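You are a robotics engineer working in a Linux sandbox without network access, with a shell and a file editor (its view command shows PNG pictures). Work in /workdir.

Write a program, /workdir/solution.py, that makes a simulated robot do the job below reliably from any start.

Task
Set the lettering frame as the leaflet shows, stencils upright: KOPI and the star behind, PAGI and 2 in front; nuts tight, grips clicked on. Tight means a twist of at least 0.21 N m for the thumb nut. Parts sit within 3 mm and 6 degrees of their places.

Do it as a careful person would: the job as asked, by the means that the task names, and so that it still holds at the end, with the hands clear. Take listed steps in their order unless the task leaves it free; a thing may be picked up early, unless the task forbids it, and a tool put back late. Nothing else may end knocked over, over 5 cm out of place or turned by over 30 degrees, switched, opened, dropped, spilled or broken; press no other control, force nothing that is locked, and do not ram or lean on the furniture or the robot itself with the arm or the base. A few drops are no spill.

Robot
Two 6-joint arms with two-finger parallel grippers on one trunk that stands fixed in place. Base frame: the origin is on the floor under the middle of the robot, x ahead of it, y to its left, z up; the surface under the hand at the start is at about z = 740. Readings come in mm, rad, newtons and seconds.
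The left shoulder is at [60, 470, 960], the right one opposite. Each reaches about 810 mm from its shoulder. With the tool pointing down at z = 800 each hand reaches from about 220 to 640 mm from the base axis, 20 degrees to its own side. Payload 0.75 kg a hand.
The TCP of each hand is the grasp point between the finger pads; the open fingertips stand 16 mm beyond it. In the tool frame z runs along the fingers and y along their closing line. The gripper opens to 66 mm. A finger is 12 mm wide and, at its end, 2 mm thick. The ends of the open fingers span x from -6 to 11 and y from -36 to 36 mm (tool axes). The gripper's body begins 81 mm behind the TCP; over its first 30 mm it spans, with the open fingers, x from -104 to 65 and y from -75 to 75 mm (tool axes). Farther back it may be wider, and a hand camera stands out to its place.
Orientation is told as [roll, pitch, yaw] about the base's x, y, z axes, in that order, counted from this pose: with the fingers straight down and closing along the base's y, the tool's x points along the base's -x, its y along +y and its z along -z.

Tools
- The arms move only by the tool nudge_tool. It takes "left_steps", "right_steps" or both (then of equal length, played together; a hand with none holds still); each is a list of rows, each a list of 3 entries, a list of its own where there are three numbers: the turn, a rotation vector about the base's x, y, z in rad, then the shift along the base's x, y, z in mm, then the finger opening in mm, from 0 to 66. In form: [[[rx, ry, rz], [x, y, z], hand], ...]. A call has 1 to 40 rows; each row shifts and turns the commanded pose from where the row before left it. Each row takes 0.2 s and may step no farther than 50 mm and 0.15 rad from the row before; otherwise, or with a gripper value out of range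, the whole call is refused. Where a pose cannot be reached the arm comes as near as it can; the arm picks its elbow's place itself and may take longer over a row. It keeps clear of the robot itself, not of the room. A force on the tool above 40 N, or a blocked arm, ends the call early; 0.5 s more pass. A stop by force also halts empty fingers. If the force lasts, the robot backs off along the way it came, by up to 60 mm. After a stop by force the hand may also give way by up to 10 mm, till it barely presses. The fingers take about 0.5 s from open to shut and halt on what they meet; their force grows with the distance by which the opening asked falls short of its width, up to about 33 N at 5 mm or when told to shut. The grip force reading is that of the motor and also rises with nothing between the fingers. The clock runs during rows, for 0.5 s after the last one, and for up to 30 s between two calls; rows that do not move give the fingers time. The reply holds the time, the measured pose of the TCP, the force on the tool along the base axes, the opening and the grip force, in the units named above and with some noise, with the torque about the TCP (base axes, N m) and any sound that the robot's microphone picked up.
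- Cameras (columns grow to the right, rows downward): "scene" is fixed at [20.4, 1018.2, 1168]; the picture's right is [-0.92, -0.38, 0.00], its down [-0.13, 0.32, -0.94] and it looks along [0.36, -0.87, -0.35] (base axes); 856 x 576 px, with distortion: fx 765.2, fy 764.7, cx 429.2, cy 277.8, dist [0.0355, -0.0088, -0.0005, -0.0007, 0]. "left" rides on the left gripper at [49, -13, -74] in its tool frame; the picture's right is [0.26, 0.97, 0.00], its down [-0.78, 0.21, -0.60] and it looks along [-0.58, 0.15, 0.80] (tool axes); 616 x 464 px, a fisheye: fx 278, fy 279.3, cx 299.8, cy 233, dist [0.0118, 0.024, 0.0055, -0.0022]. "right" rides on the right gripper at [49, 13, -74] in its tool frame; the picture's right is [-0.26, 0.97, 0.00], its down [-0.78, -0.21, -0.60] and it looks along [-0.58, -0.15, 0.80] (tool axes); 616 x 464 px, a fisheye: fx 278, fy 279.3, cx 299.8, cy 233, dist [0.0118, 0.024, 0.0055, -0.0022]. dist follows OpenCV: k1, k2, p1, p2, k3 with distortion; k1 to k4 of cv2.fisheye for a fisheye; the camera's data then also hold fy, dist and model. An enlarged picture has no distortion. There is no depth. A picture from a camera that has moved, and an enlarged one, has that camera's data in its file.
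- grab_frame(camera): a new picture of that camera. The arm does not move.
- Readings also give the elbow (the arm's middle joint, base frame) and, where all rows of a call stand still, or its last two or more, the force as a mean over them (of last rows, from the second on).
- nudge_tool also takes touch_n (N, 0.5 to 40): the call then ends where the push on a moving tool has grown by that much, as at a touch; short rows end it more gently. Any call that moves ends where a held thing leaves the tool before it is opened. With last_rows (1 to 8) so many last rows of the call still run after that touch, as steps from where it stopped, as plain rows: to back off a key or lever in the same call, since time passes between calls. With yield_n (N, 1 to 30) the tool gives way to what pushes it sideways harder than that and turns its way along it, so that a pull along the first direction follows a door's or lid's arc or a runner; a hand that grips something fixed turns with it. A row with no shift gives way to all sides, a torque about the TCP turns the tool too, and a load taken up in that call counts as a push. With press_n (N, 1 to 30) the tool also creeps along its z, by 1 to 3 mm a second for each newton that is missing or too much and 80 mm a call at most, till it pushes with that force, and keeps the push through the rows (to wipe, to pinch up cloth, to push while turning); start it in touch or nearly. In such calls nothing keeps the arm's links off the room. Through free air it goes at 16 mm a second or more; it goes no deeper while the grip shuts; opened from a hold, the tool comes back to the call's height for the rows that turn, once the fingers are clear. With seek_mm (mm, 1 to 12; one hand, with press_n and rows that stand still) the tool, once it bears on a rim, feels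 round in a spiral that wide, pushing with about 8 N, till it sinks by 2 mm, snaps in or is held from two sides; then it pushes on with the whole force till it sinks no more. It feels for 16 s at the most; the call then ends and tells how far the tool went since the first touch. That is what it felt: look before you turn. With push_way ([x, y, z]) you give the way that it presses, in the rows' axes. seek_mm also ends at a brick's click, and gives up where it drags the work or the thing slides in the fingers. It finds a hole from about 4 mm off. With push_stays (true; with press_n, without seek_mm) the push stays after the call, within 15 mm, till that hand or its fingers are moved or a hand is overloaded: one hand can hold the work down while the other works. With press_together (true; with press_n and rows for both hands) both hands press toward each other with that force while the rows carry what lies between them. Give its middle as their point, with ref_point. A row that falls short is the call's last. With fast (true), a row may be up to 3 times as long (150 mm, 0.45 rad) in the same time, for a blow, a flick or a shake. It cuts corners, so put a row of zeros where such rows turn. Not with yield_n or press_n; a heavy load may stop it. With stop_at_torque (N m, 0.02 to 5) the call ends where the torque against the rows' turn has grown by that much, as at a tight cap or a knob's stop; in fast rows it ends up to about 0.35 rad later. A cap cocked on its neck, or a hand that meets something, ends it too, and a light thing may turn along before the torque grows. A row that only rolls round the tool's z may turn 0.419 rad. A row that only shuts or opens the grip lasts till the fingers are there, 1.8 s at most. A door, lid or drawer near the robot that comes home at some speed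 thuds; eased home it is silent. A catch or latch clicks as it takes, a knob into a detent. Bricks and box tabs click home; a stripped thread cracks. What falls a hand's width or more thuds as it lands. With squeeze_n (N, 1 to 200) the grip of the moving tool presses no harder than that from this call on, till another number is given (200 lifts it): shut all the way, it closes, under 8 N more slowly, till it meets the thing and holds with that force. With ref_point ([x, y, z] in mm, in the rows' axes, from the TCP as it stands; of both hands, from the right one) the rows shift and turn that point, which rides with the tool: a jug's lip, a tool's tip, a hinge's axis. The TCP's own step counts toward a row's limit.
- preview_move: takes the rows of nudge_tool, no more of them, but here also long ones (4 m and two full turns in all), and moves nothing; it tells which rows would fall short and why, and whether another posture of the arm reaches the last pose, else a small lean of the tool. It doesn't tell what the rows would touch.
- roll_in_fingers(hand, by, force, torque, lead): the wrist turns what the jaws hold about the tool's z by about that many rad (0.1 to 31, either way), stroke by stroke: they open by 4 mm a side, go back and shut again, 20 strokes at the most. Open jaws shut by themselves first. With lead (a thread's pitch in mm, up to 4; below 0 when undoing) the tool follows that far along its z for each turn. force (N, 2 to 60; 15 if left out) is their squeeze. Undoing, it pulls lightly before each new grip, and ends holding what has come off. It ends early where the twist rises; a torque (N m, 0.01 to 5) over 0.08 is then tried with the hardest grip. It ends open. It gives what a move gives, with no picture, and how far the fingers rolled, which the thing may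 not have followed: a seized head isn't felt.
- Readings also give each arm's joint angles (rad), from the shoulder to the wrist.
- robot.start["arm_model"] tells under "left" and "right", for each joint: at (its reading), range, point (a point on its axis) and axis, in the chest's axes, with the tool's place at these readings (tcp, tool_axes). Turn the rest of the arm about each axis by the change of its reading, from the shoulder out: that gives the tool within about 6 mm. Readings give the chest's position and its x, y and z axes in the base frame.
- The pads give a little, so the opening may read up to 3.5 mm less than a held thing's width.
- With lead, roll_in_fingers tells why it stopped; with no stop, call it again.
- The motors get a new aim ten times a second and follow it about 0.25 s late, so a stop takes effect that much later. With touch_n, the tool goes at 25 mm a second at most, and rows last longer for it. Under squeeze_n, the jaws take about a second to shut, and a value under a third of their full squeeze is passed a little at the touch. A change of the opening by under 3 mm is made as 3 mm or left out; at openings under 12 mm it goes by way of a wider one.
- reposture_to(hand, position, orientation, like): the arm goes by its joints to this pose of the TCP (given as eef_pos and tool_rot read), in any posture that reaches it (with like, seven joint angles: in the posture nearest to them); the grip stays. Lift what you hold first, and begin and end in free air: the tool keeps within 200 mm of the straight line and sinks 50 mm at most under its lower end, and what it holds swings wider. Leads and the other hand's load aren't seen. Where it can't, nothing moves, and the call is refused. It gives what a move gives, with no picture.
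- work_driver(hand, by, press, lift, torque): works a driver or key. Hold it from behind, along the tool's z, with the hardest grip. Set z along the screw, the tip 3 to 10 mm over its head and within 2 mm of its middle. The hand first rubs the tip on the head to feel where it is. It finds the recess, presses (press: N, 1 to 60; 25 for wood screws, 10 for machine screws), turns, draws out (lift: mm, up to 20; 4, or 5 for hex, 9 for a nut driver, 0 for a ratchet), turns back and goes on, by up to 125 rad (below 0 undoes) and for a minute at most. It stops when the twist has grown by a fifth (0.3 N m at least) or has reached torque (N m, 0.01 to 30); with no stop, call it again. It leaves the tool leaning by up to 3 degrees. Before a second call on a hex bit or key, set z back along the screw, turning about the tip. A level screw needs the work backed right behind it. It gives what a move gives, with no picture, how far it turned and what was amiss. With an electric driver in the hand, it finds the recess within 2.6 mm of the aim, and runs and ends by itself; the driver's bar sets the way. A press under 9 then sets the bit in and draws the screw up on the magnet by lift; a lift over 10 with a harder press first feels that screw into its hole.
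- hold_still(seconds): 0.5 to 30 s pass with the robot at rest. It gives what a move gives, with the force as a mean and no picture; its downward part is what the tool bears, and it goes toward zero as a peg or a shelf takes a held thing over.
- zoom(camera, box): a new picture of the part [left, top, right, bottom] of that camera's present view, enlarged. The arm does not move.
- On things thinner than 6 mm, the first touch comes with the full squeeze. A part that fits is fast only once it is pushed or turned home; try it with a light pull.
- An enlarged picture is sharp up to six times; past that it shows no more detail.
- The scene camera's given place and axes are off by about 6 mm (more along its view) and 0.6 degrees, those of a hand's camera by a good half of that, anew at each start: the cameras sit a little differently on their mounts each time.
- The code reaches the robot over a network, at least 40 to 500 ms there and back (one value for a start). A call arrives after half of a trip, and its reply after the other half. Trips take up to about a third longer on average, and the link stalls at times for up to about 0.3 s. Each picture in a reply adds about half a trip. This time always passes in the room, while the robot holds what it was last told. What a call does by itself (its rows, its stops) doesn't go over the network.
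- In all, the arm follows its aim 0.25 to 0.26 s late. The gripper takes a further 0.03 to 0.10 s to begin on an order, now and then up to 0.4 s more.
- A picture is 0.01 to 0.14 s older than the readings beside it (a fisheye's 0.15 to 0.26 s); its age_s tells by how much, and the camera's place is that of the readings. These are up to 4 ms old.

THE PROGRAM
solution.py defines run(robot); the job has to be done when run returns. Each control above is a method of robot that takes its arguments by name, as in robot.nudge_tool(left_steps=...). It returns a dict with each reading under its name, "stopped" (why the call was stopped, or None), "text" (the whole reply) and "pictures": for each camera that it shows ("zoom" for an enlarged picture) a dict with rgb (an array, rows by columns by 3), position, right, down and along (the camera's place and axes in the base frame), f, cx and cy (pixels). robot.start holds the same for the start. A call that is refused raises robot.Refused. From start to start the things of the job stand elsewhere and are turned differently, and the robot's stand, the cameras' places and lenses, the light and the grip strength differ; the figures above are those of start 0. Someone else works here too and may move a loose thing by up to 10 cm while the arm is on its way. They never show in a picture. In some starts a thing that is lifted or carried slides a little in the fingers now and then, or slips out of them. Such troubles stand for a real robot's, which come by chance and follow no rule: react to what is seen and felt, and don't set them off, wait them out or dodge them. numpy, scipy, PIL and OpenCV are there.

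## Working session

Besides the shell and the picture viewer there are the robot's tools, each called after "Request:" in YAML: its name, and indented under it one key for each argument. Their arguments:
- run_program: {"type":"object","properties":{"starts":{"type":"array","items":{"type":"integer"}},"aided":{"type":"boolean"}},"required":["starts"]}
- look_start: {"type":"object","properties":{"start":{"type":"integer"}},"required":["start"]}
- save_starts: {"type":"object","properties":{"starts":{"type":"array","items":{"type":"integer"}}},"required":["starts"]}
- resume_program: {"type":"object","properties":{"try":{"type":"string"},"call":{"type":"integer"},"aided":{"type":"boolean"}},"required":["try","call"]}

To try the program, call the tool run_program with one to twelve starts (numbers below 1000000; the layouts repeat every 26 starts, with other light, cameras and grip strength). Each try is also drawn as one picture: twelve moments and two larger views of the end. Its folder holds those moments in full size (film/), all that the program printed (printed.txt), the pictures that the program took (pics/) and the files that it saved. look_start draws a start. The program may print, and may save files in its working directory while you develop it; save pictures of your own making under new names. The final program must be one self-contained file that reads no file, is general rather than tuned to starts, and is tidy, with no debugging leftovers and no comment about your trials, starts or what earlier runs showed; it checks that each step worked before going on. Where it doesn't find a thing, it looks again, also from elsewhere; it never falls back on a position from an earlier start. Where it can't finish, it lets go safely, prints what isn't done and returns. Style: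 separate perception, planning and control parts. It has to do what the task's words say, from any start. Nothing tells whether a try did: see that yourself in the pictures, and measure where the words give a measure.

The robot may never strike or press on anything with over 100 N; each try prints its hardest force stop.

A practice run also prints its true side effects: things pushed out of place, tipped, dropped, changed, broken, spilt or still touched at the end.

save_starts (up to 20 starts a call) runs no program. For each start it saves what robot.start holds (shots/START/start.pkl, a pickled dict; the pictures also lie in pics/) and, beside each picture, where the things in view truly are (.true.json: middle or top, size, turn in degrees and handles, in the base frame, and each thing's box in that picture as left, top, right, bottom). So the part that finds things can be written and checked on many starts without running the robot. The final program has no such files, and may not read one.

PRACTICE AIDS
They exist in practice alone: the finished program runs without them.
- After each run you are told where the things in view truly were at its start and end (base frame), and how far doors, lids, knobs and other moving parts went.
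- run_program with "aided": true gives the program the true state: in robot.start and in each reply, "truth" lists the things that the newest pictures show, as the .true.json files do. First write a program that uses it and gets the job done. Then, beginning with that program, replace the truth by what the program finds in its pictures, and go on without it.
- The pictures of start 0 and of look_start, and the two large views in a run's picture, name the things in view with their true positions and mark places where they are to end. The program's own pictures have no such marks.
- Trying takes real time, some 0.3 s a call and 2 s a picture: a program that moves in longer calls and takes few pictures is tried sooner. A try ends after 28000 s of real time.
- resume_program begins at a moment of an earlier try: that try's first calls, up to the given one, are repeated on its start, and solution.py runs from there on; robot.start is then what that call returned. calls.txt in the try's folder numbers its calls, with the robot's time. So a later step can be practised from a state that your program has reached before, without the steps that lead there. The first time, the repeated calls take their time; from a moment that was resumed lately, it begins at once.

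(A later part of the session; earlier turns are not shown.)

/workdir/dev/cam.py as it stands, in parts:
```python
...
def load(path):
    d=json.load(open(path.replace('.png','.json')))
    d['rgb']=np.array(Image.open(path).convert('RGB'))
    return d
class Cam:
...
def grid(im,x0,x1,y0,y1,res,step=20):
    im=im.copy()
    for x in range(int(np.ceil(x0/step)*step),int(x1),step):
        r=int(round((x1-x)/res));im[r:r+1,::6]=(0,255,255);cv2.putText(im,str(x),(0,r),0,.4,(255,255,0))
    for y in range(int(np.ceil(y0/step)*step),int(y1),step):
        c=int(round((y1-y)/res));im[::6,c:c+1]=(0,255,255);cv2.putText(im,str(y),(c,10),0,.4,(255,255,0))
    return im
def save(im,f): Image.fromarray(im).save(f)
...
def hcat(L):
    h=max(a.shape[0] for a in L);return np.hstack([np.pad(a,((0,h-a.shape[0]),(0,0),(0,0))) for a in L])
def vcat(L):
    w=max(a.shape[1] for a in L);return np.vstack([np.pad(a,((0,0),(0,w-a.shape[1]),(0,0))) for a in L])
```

View /workdir/dev/a.png

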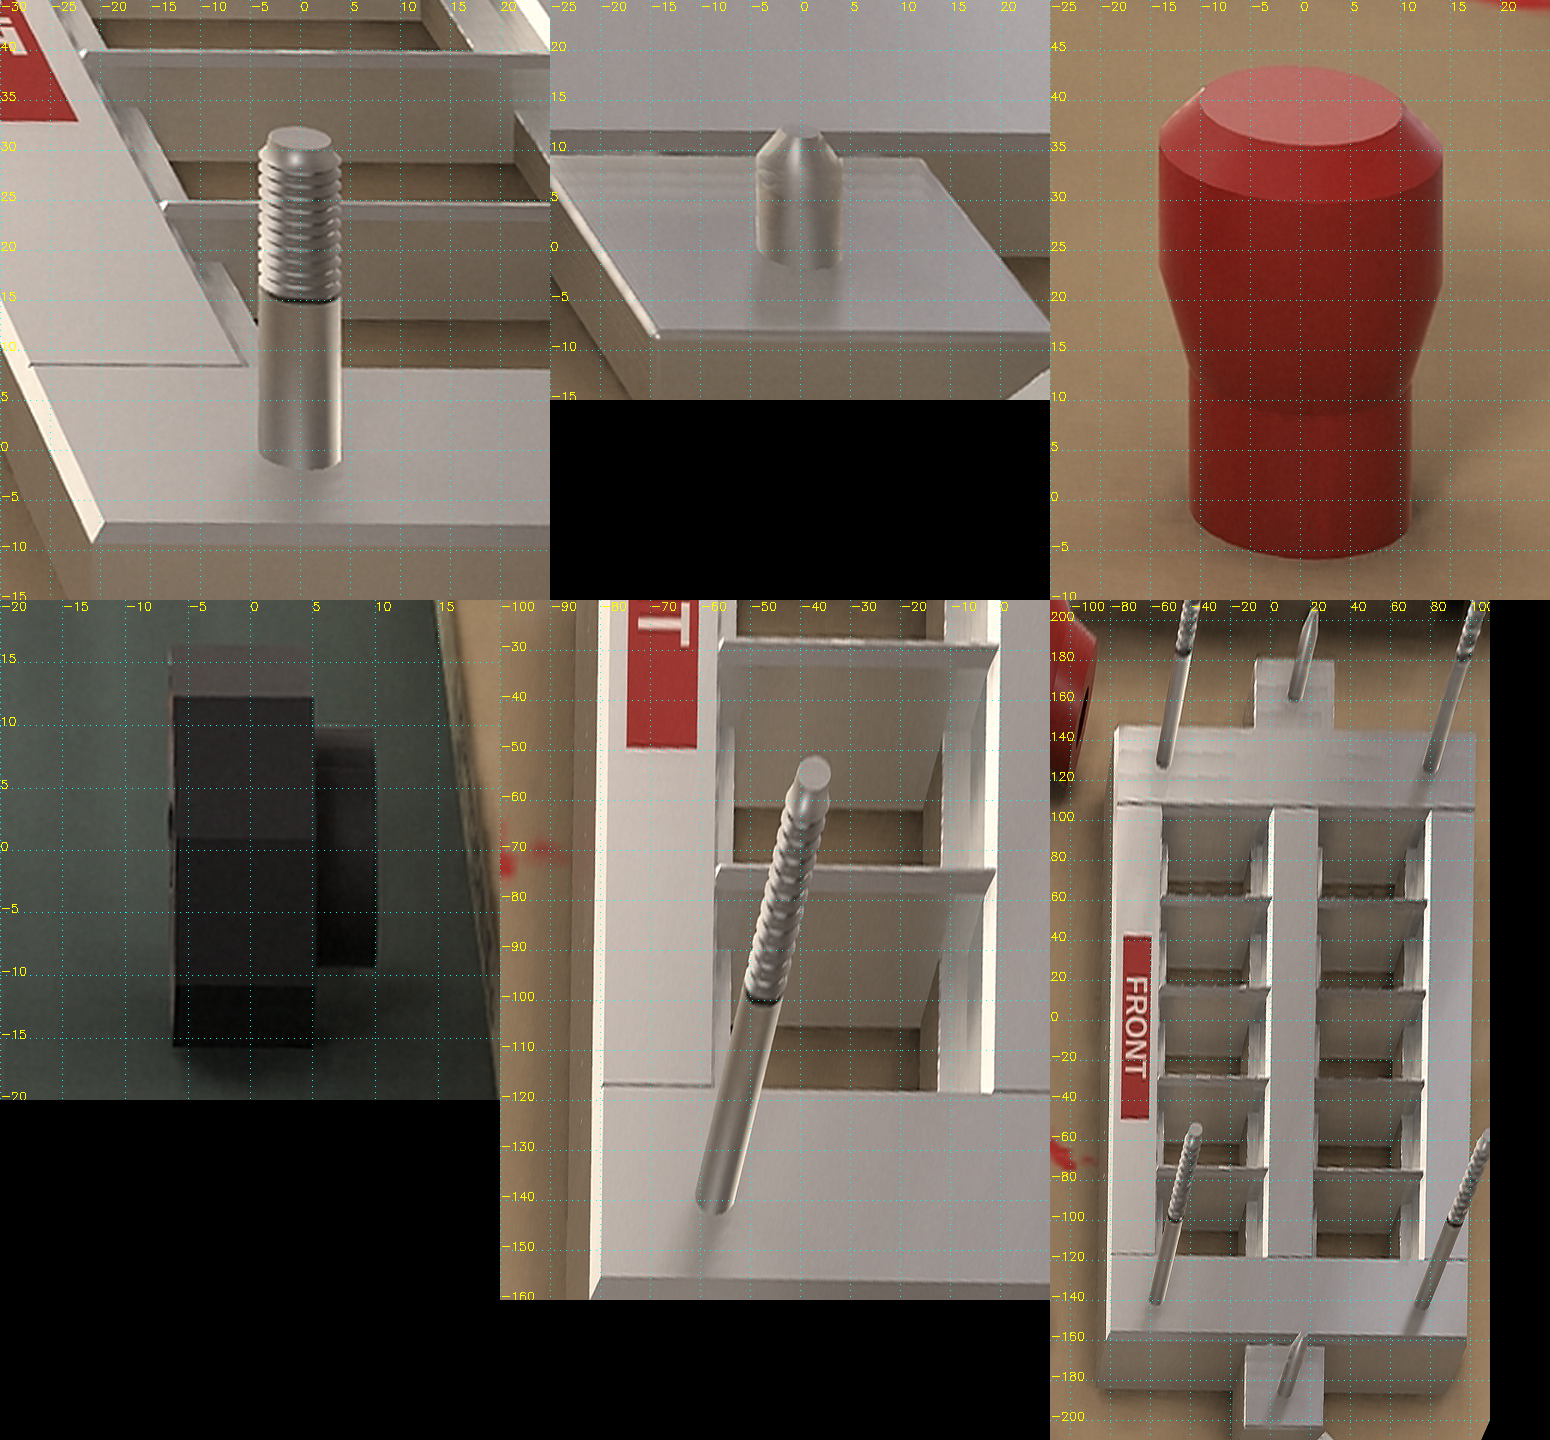

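View /workdir/dev/b.png

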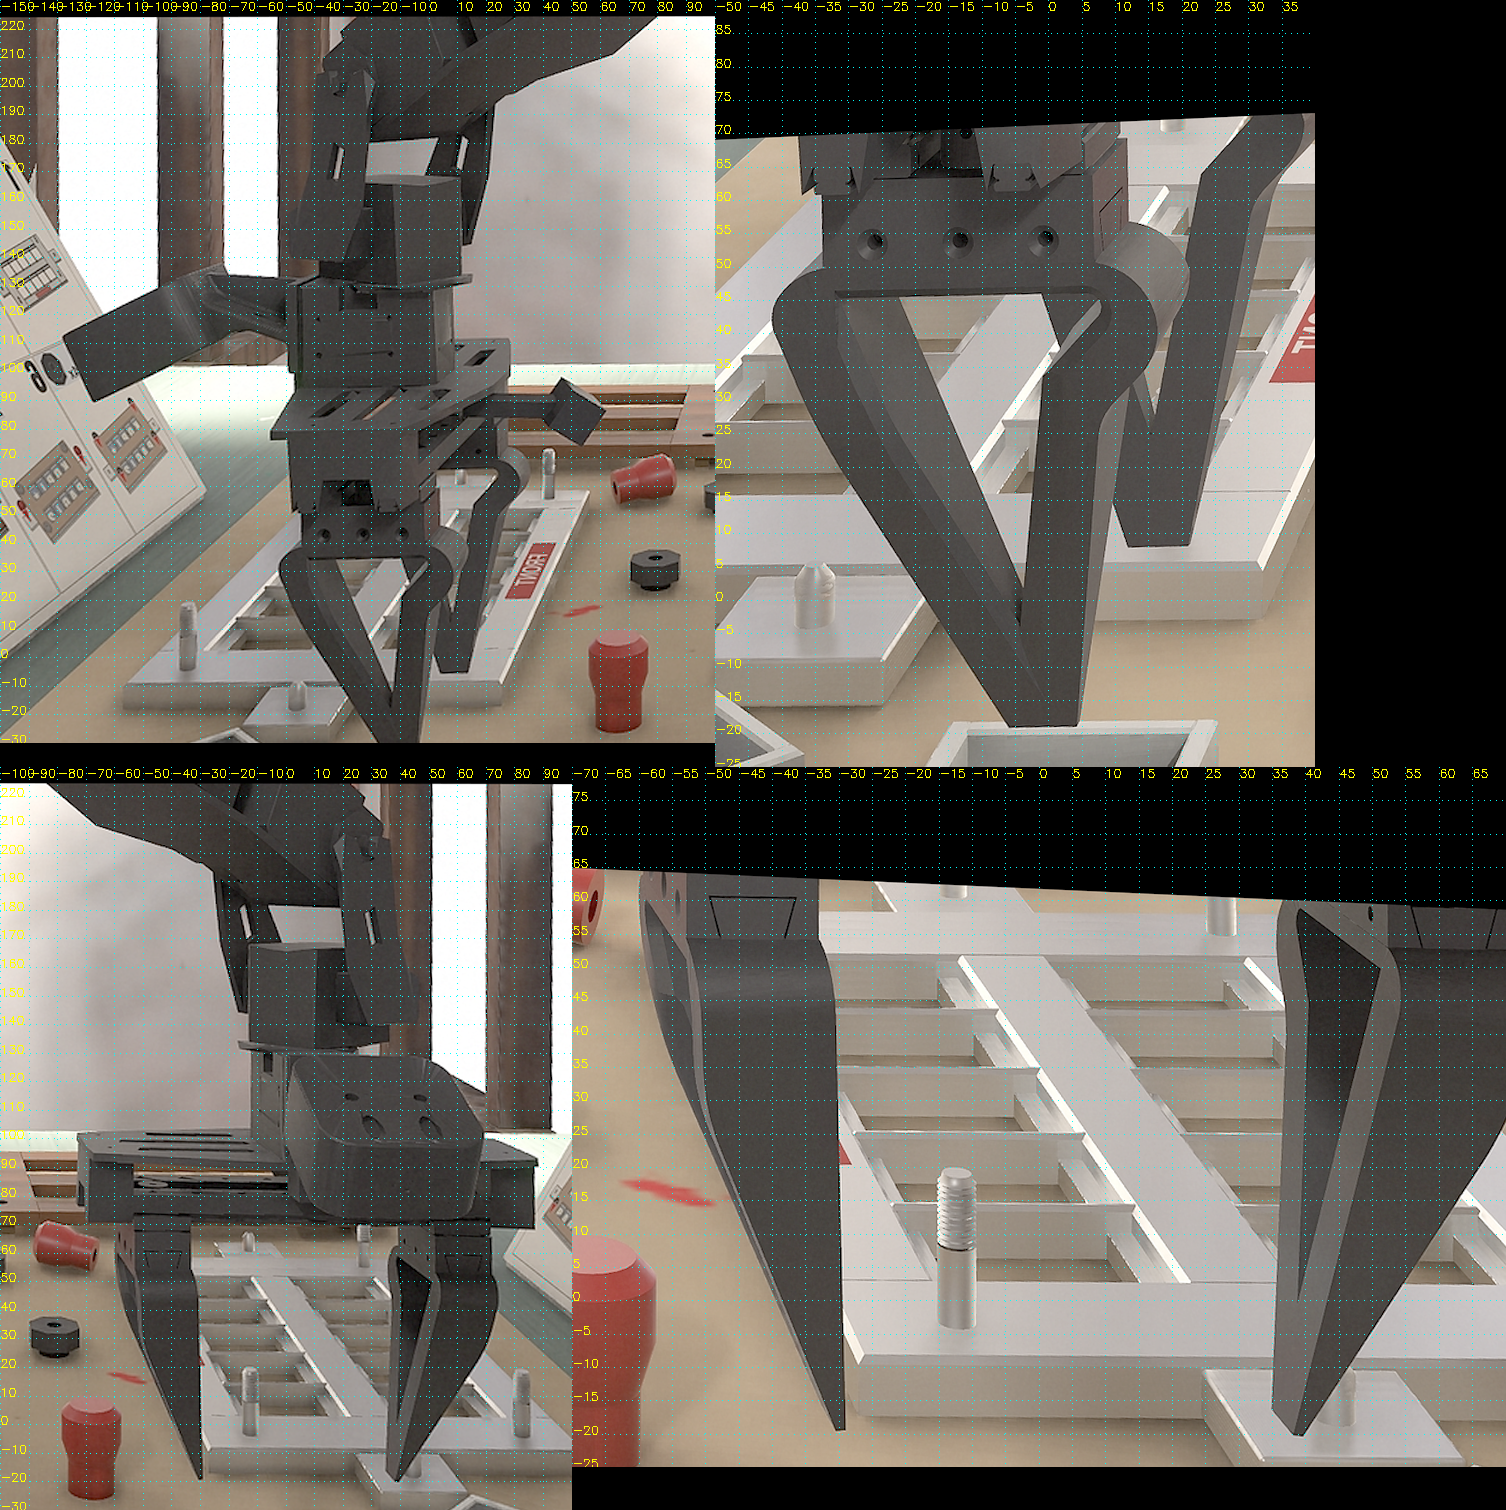

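```bash
cd /workdir; cat > /tmp/a.py <<'E'
import sys; sys.path.insert(0,'dev')
from cam import *
def ch(im):
    l=np.log(cv2.GaussianBlur(im.astype(np.float32),(0,0),.7)+8)
    a=l[...,0]-l[...,2]; b=l[...,0]-l[...,1]
    return np.clip(np.stack([a*200+80]*3,-1),0,255).astype(np.uint8)
im=load('runs/004_start0/pics/010_left.png')['rgb'][:260,20:560]
z=lambda i:cv2.resize(i,None,fx=1.7,fy=1.7,interpolation=cv2.INTER_CUBIC)
top=hcat([z(im),z(ch(im))])
L=[]
for s in [4,10,17,24,13,20]:
    im=load(f'shots/{s}/pics/000_left.png')['rgb'][:330]
    L.append(vcat([im,ch(im)]))
save(vcat([top,hcat(L[:3]),hcat(L[3:])]),'dev/a.png')
E
python3 /tmp/a.py
```

```text
(no output)
```

View /workdir/dev/a.png

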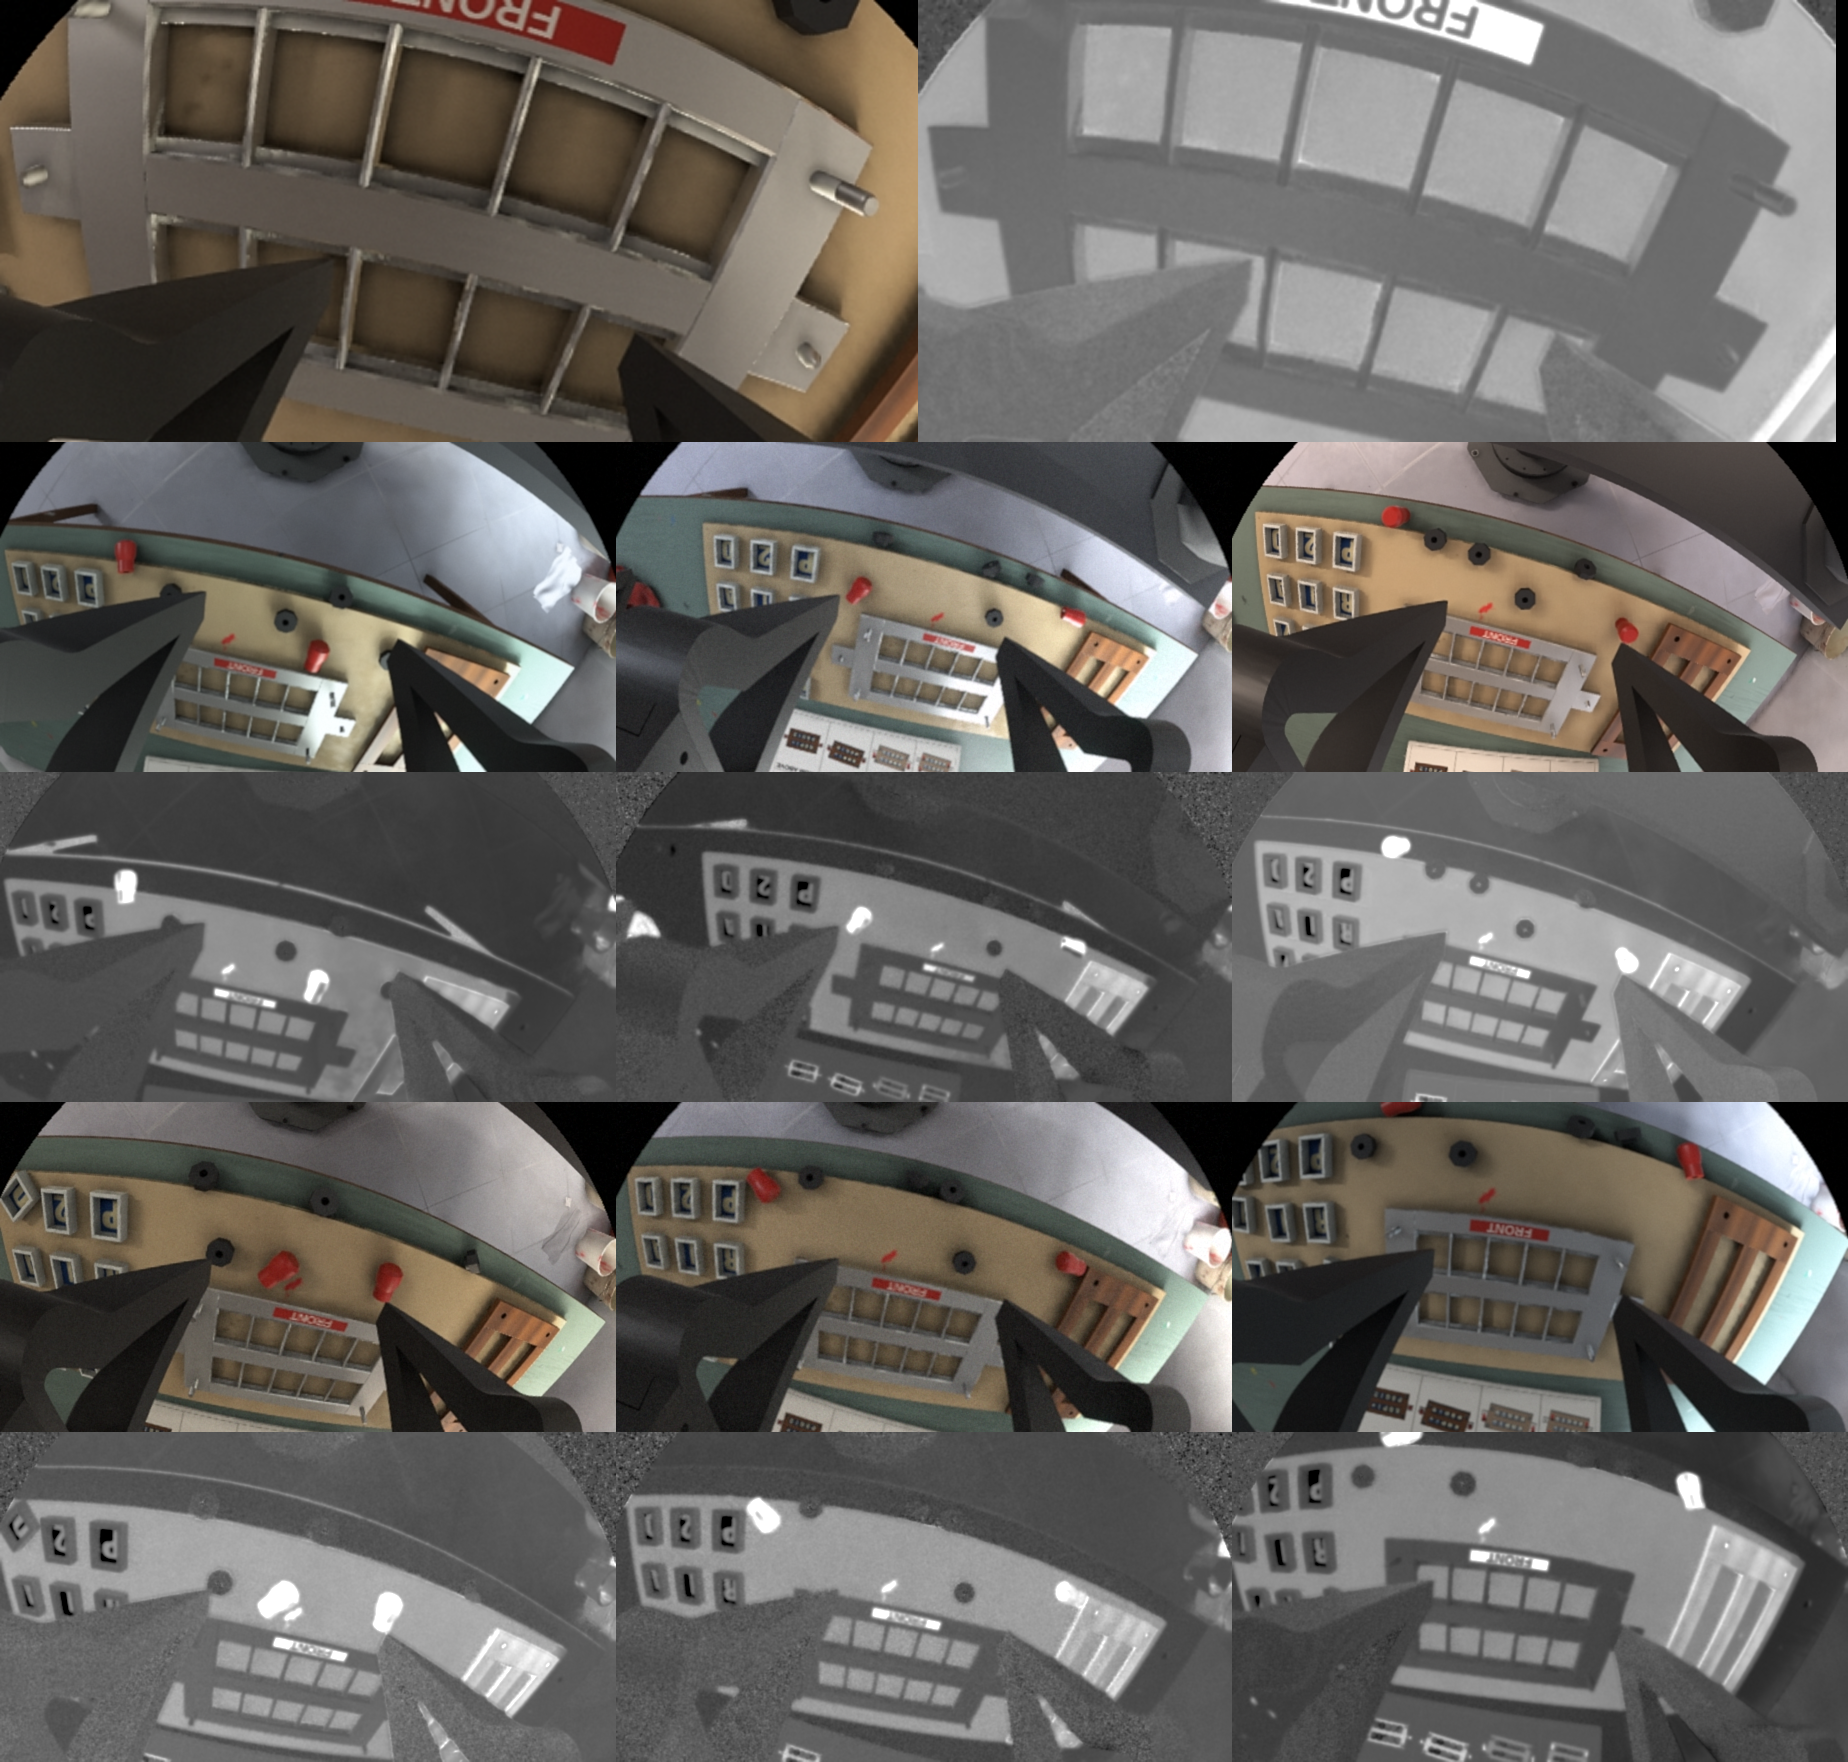

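```bash
cd /workdir; cat > /tmp/a.py <<'E'
import sys; sys.path.insert(0,'dev')
from cam import *
c=Cam(load('shots/2/pics/000_scene.png'));c.p+=(50,0,0)
a=grid(c.top(100,900,-400,700,752,1),100,900,-400,700,1,50)
c=Cam(load('shots/0/pics/000_right.png'))
b=grid(c.top(100,900,-400,300,752,1),100,900,-400,300,1,50)
c=Cam(load('runs/003_start0/pics/005_zoom.png'))
d=grid(c.top(300,640,380,600,770,.4),300,640,380,600,.4,20)
c=Cam(load('runs/004_start0/pics/036_right.png'))
e=grid(c.top(300,480,-290,-50,768,.25),300,480,-290,-50,.25,20)
save(vcat([hcat([a,b]),hcat([d,e])]),'dev/a.png')
for s in range(26):
    c=Cam(load(f'shots/{s}/pics/000_scene.png'));print(s,c.p,end=';')
E
python3 /tmp/a.py
```

```text
0 [  20.4 1018.2 1168. ];1 [ 253.5 -766.2 1091.4];2 [ 279.4 1078.7 1112.4];3 [  40.5 1393.2 1329. ];4 [ 192.2 -770.2 1218.7];5 [ 426.6 -816.7 1092.4];6 [  66.1 1042.4 1094.7];7 [ 244.3 -789.8 1304.3];8 [  78.5  867.3 1297.3];9 [-9.0000e-01  8.5850e+02  1.2441e+03];10 [ 159.9 -677.  1204.1];11 [  80.5 -824.4 1107.1];12 [ 162.2  951.3 1118.5];13 [-265.2 -335.3 1240. ];14 [ 233.4  958.2 1293.9];15 [  73.8 -684.3 1201.5];16 [ 122.1 -657.3 1230. ];17 [ 137.8 -780.5 1292.9];18 [ 333.4 1083.8 1075.3];19 [  -96.4 -1529.   1332.1];20 [ 145.  1099.7 1195.1];21 [-223.3 -476.4 1222.9];22 [ 102.8 -676.1 1252.7];23 [ -89.  1589.2 1596.9];24 [ 134.2 1299.8 1379.1];25 [  74.9 -619.6 1203.7];
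```

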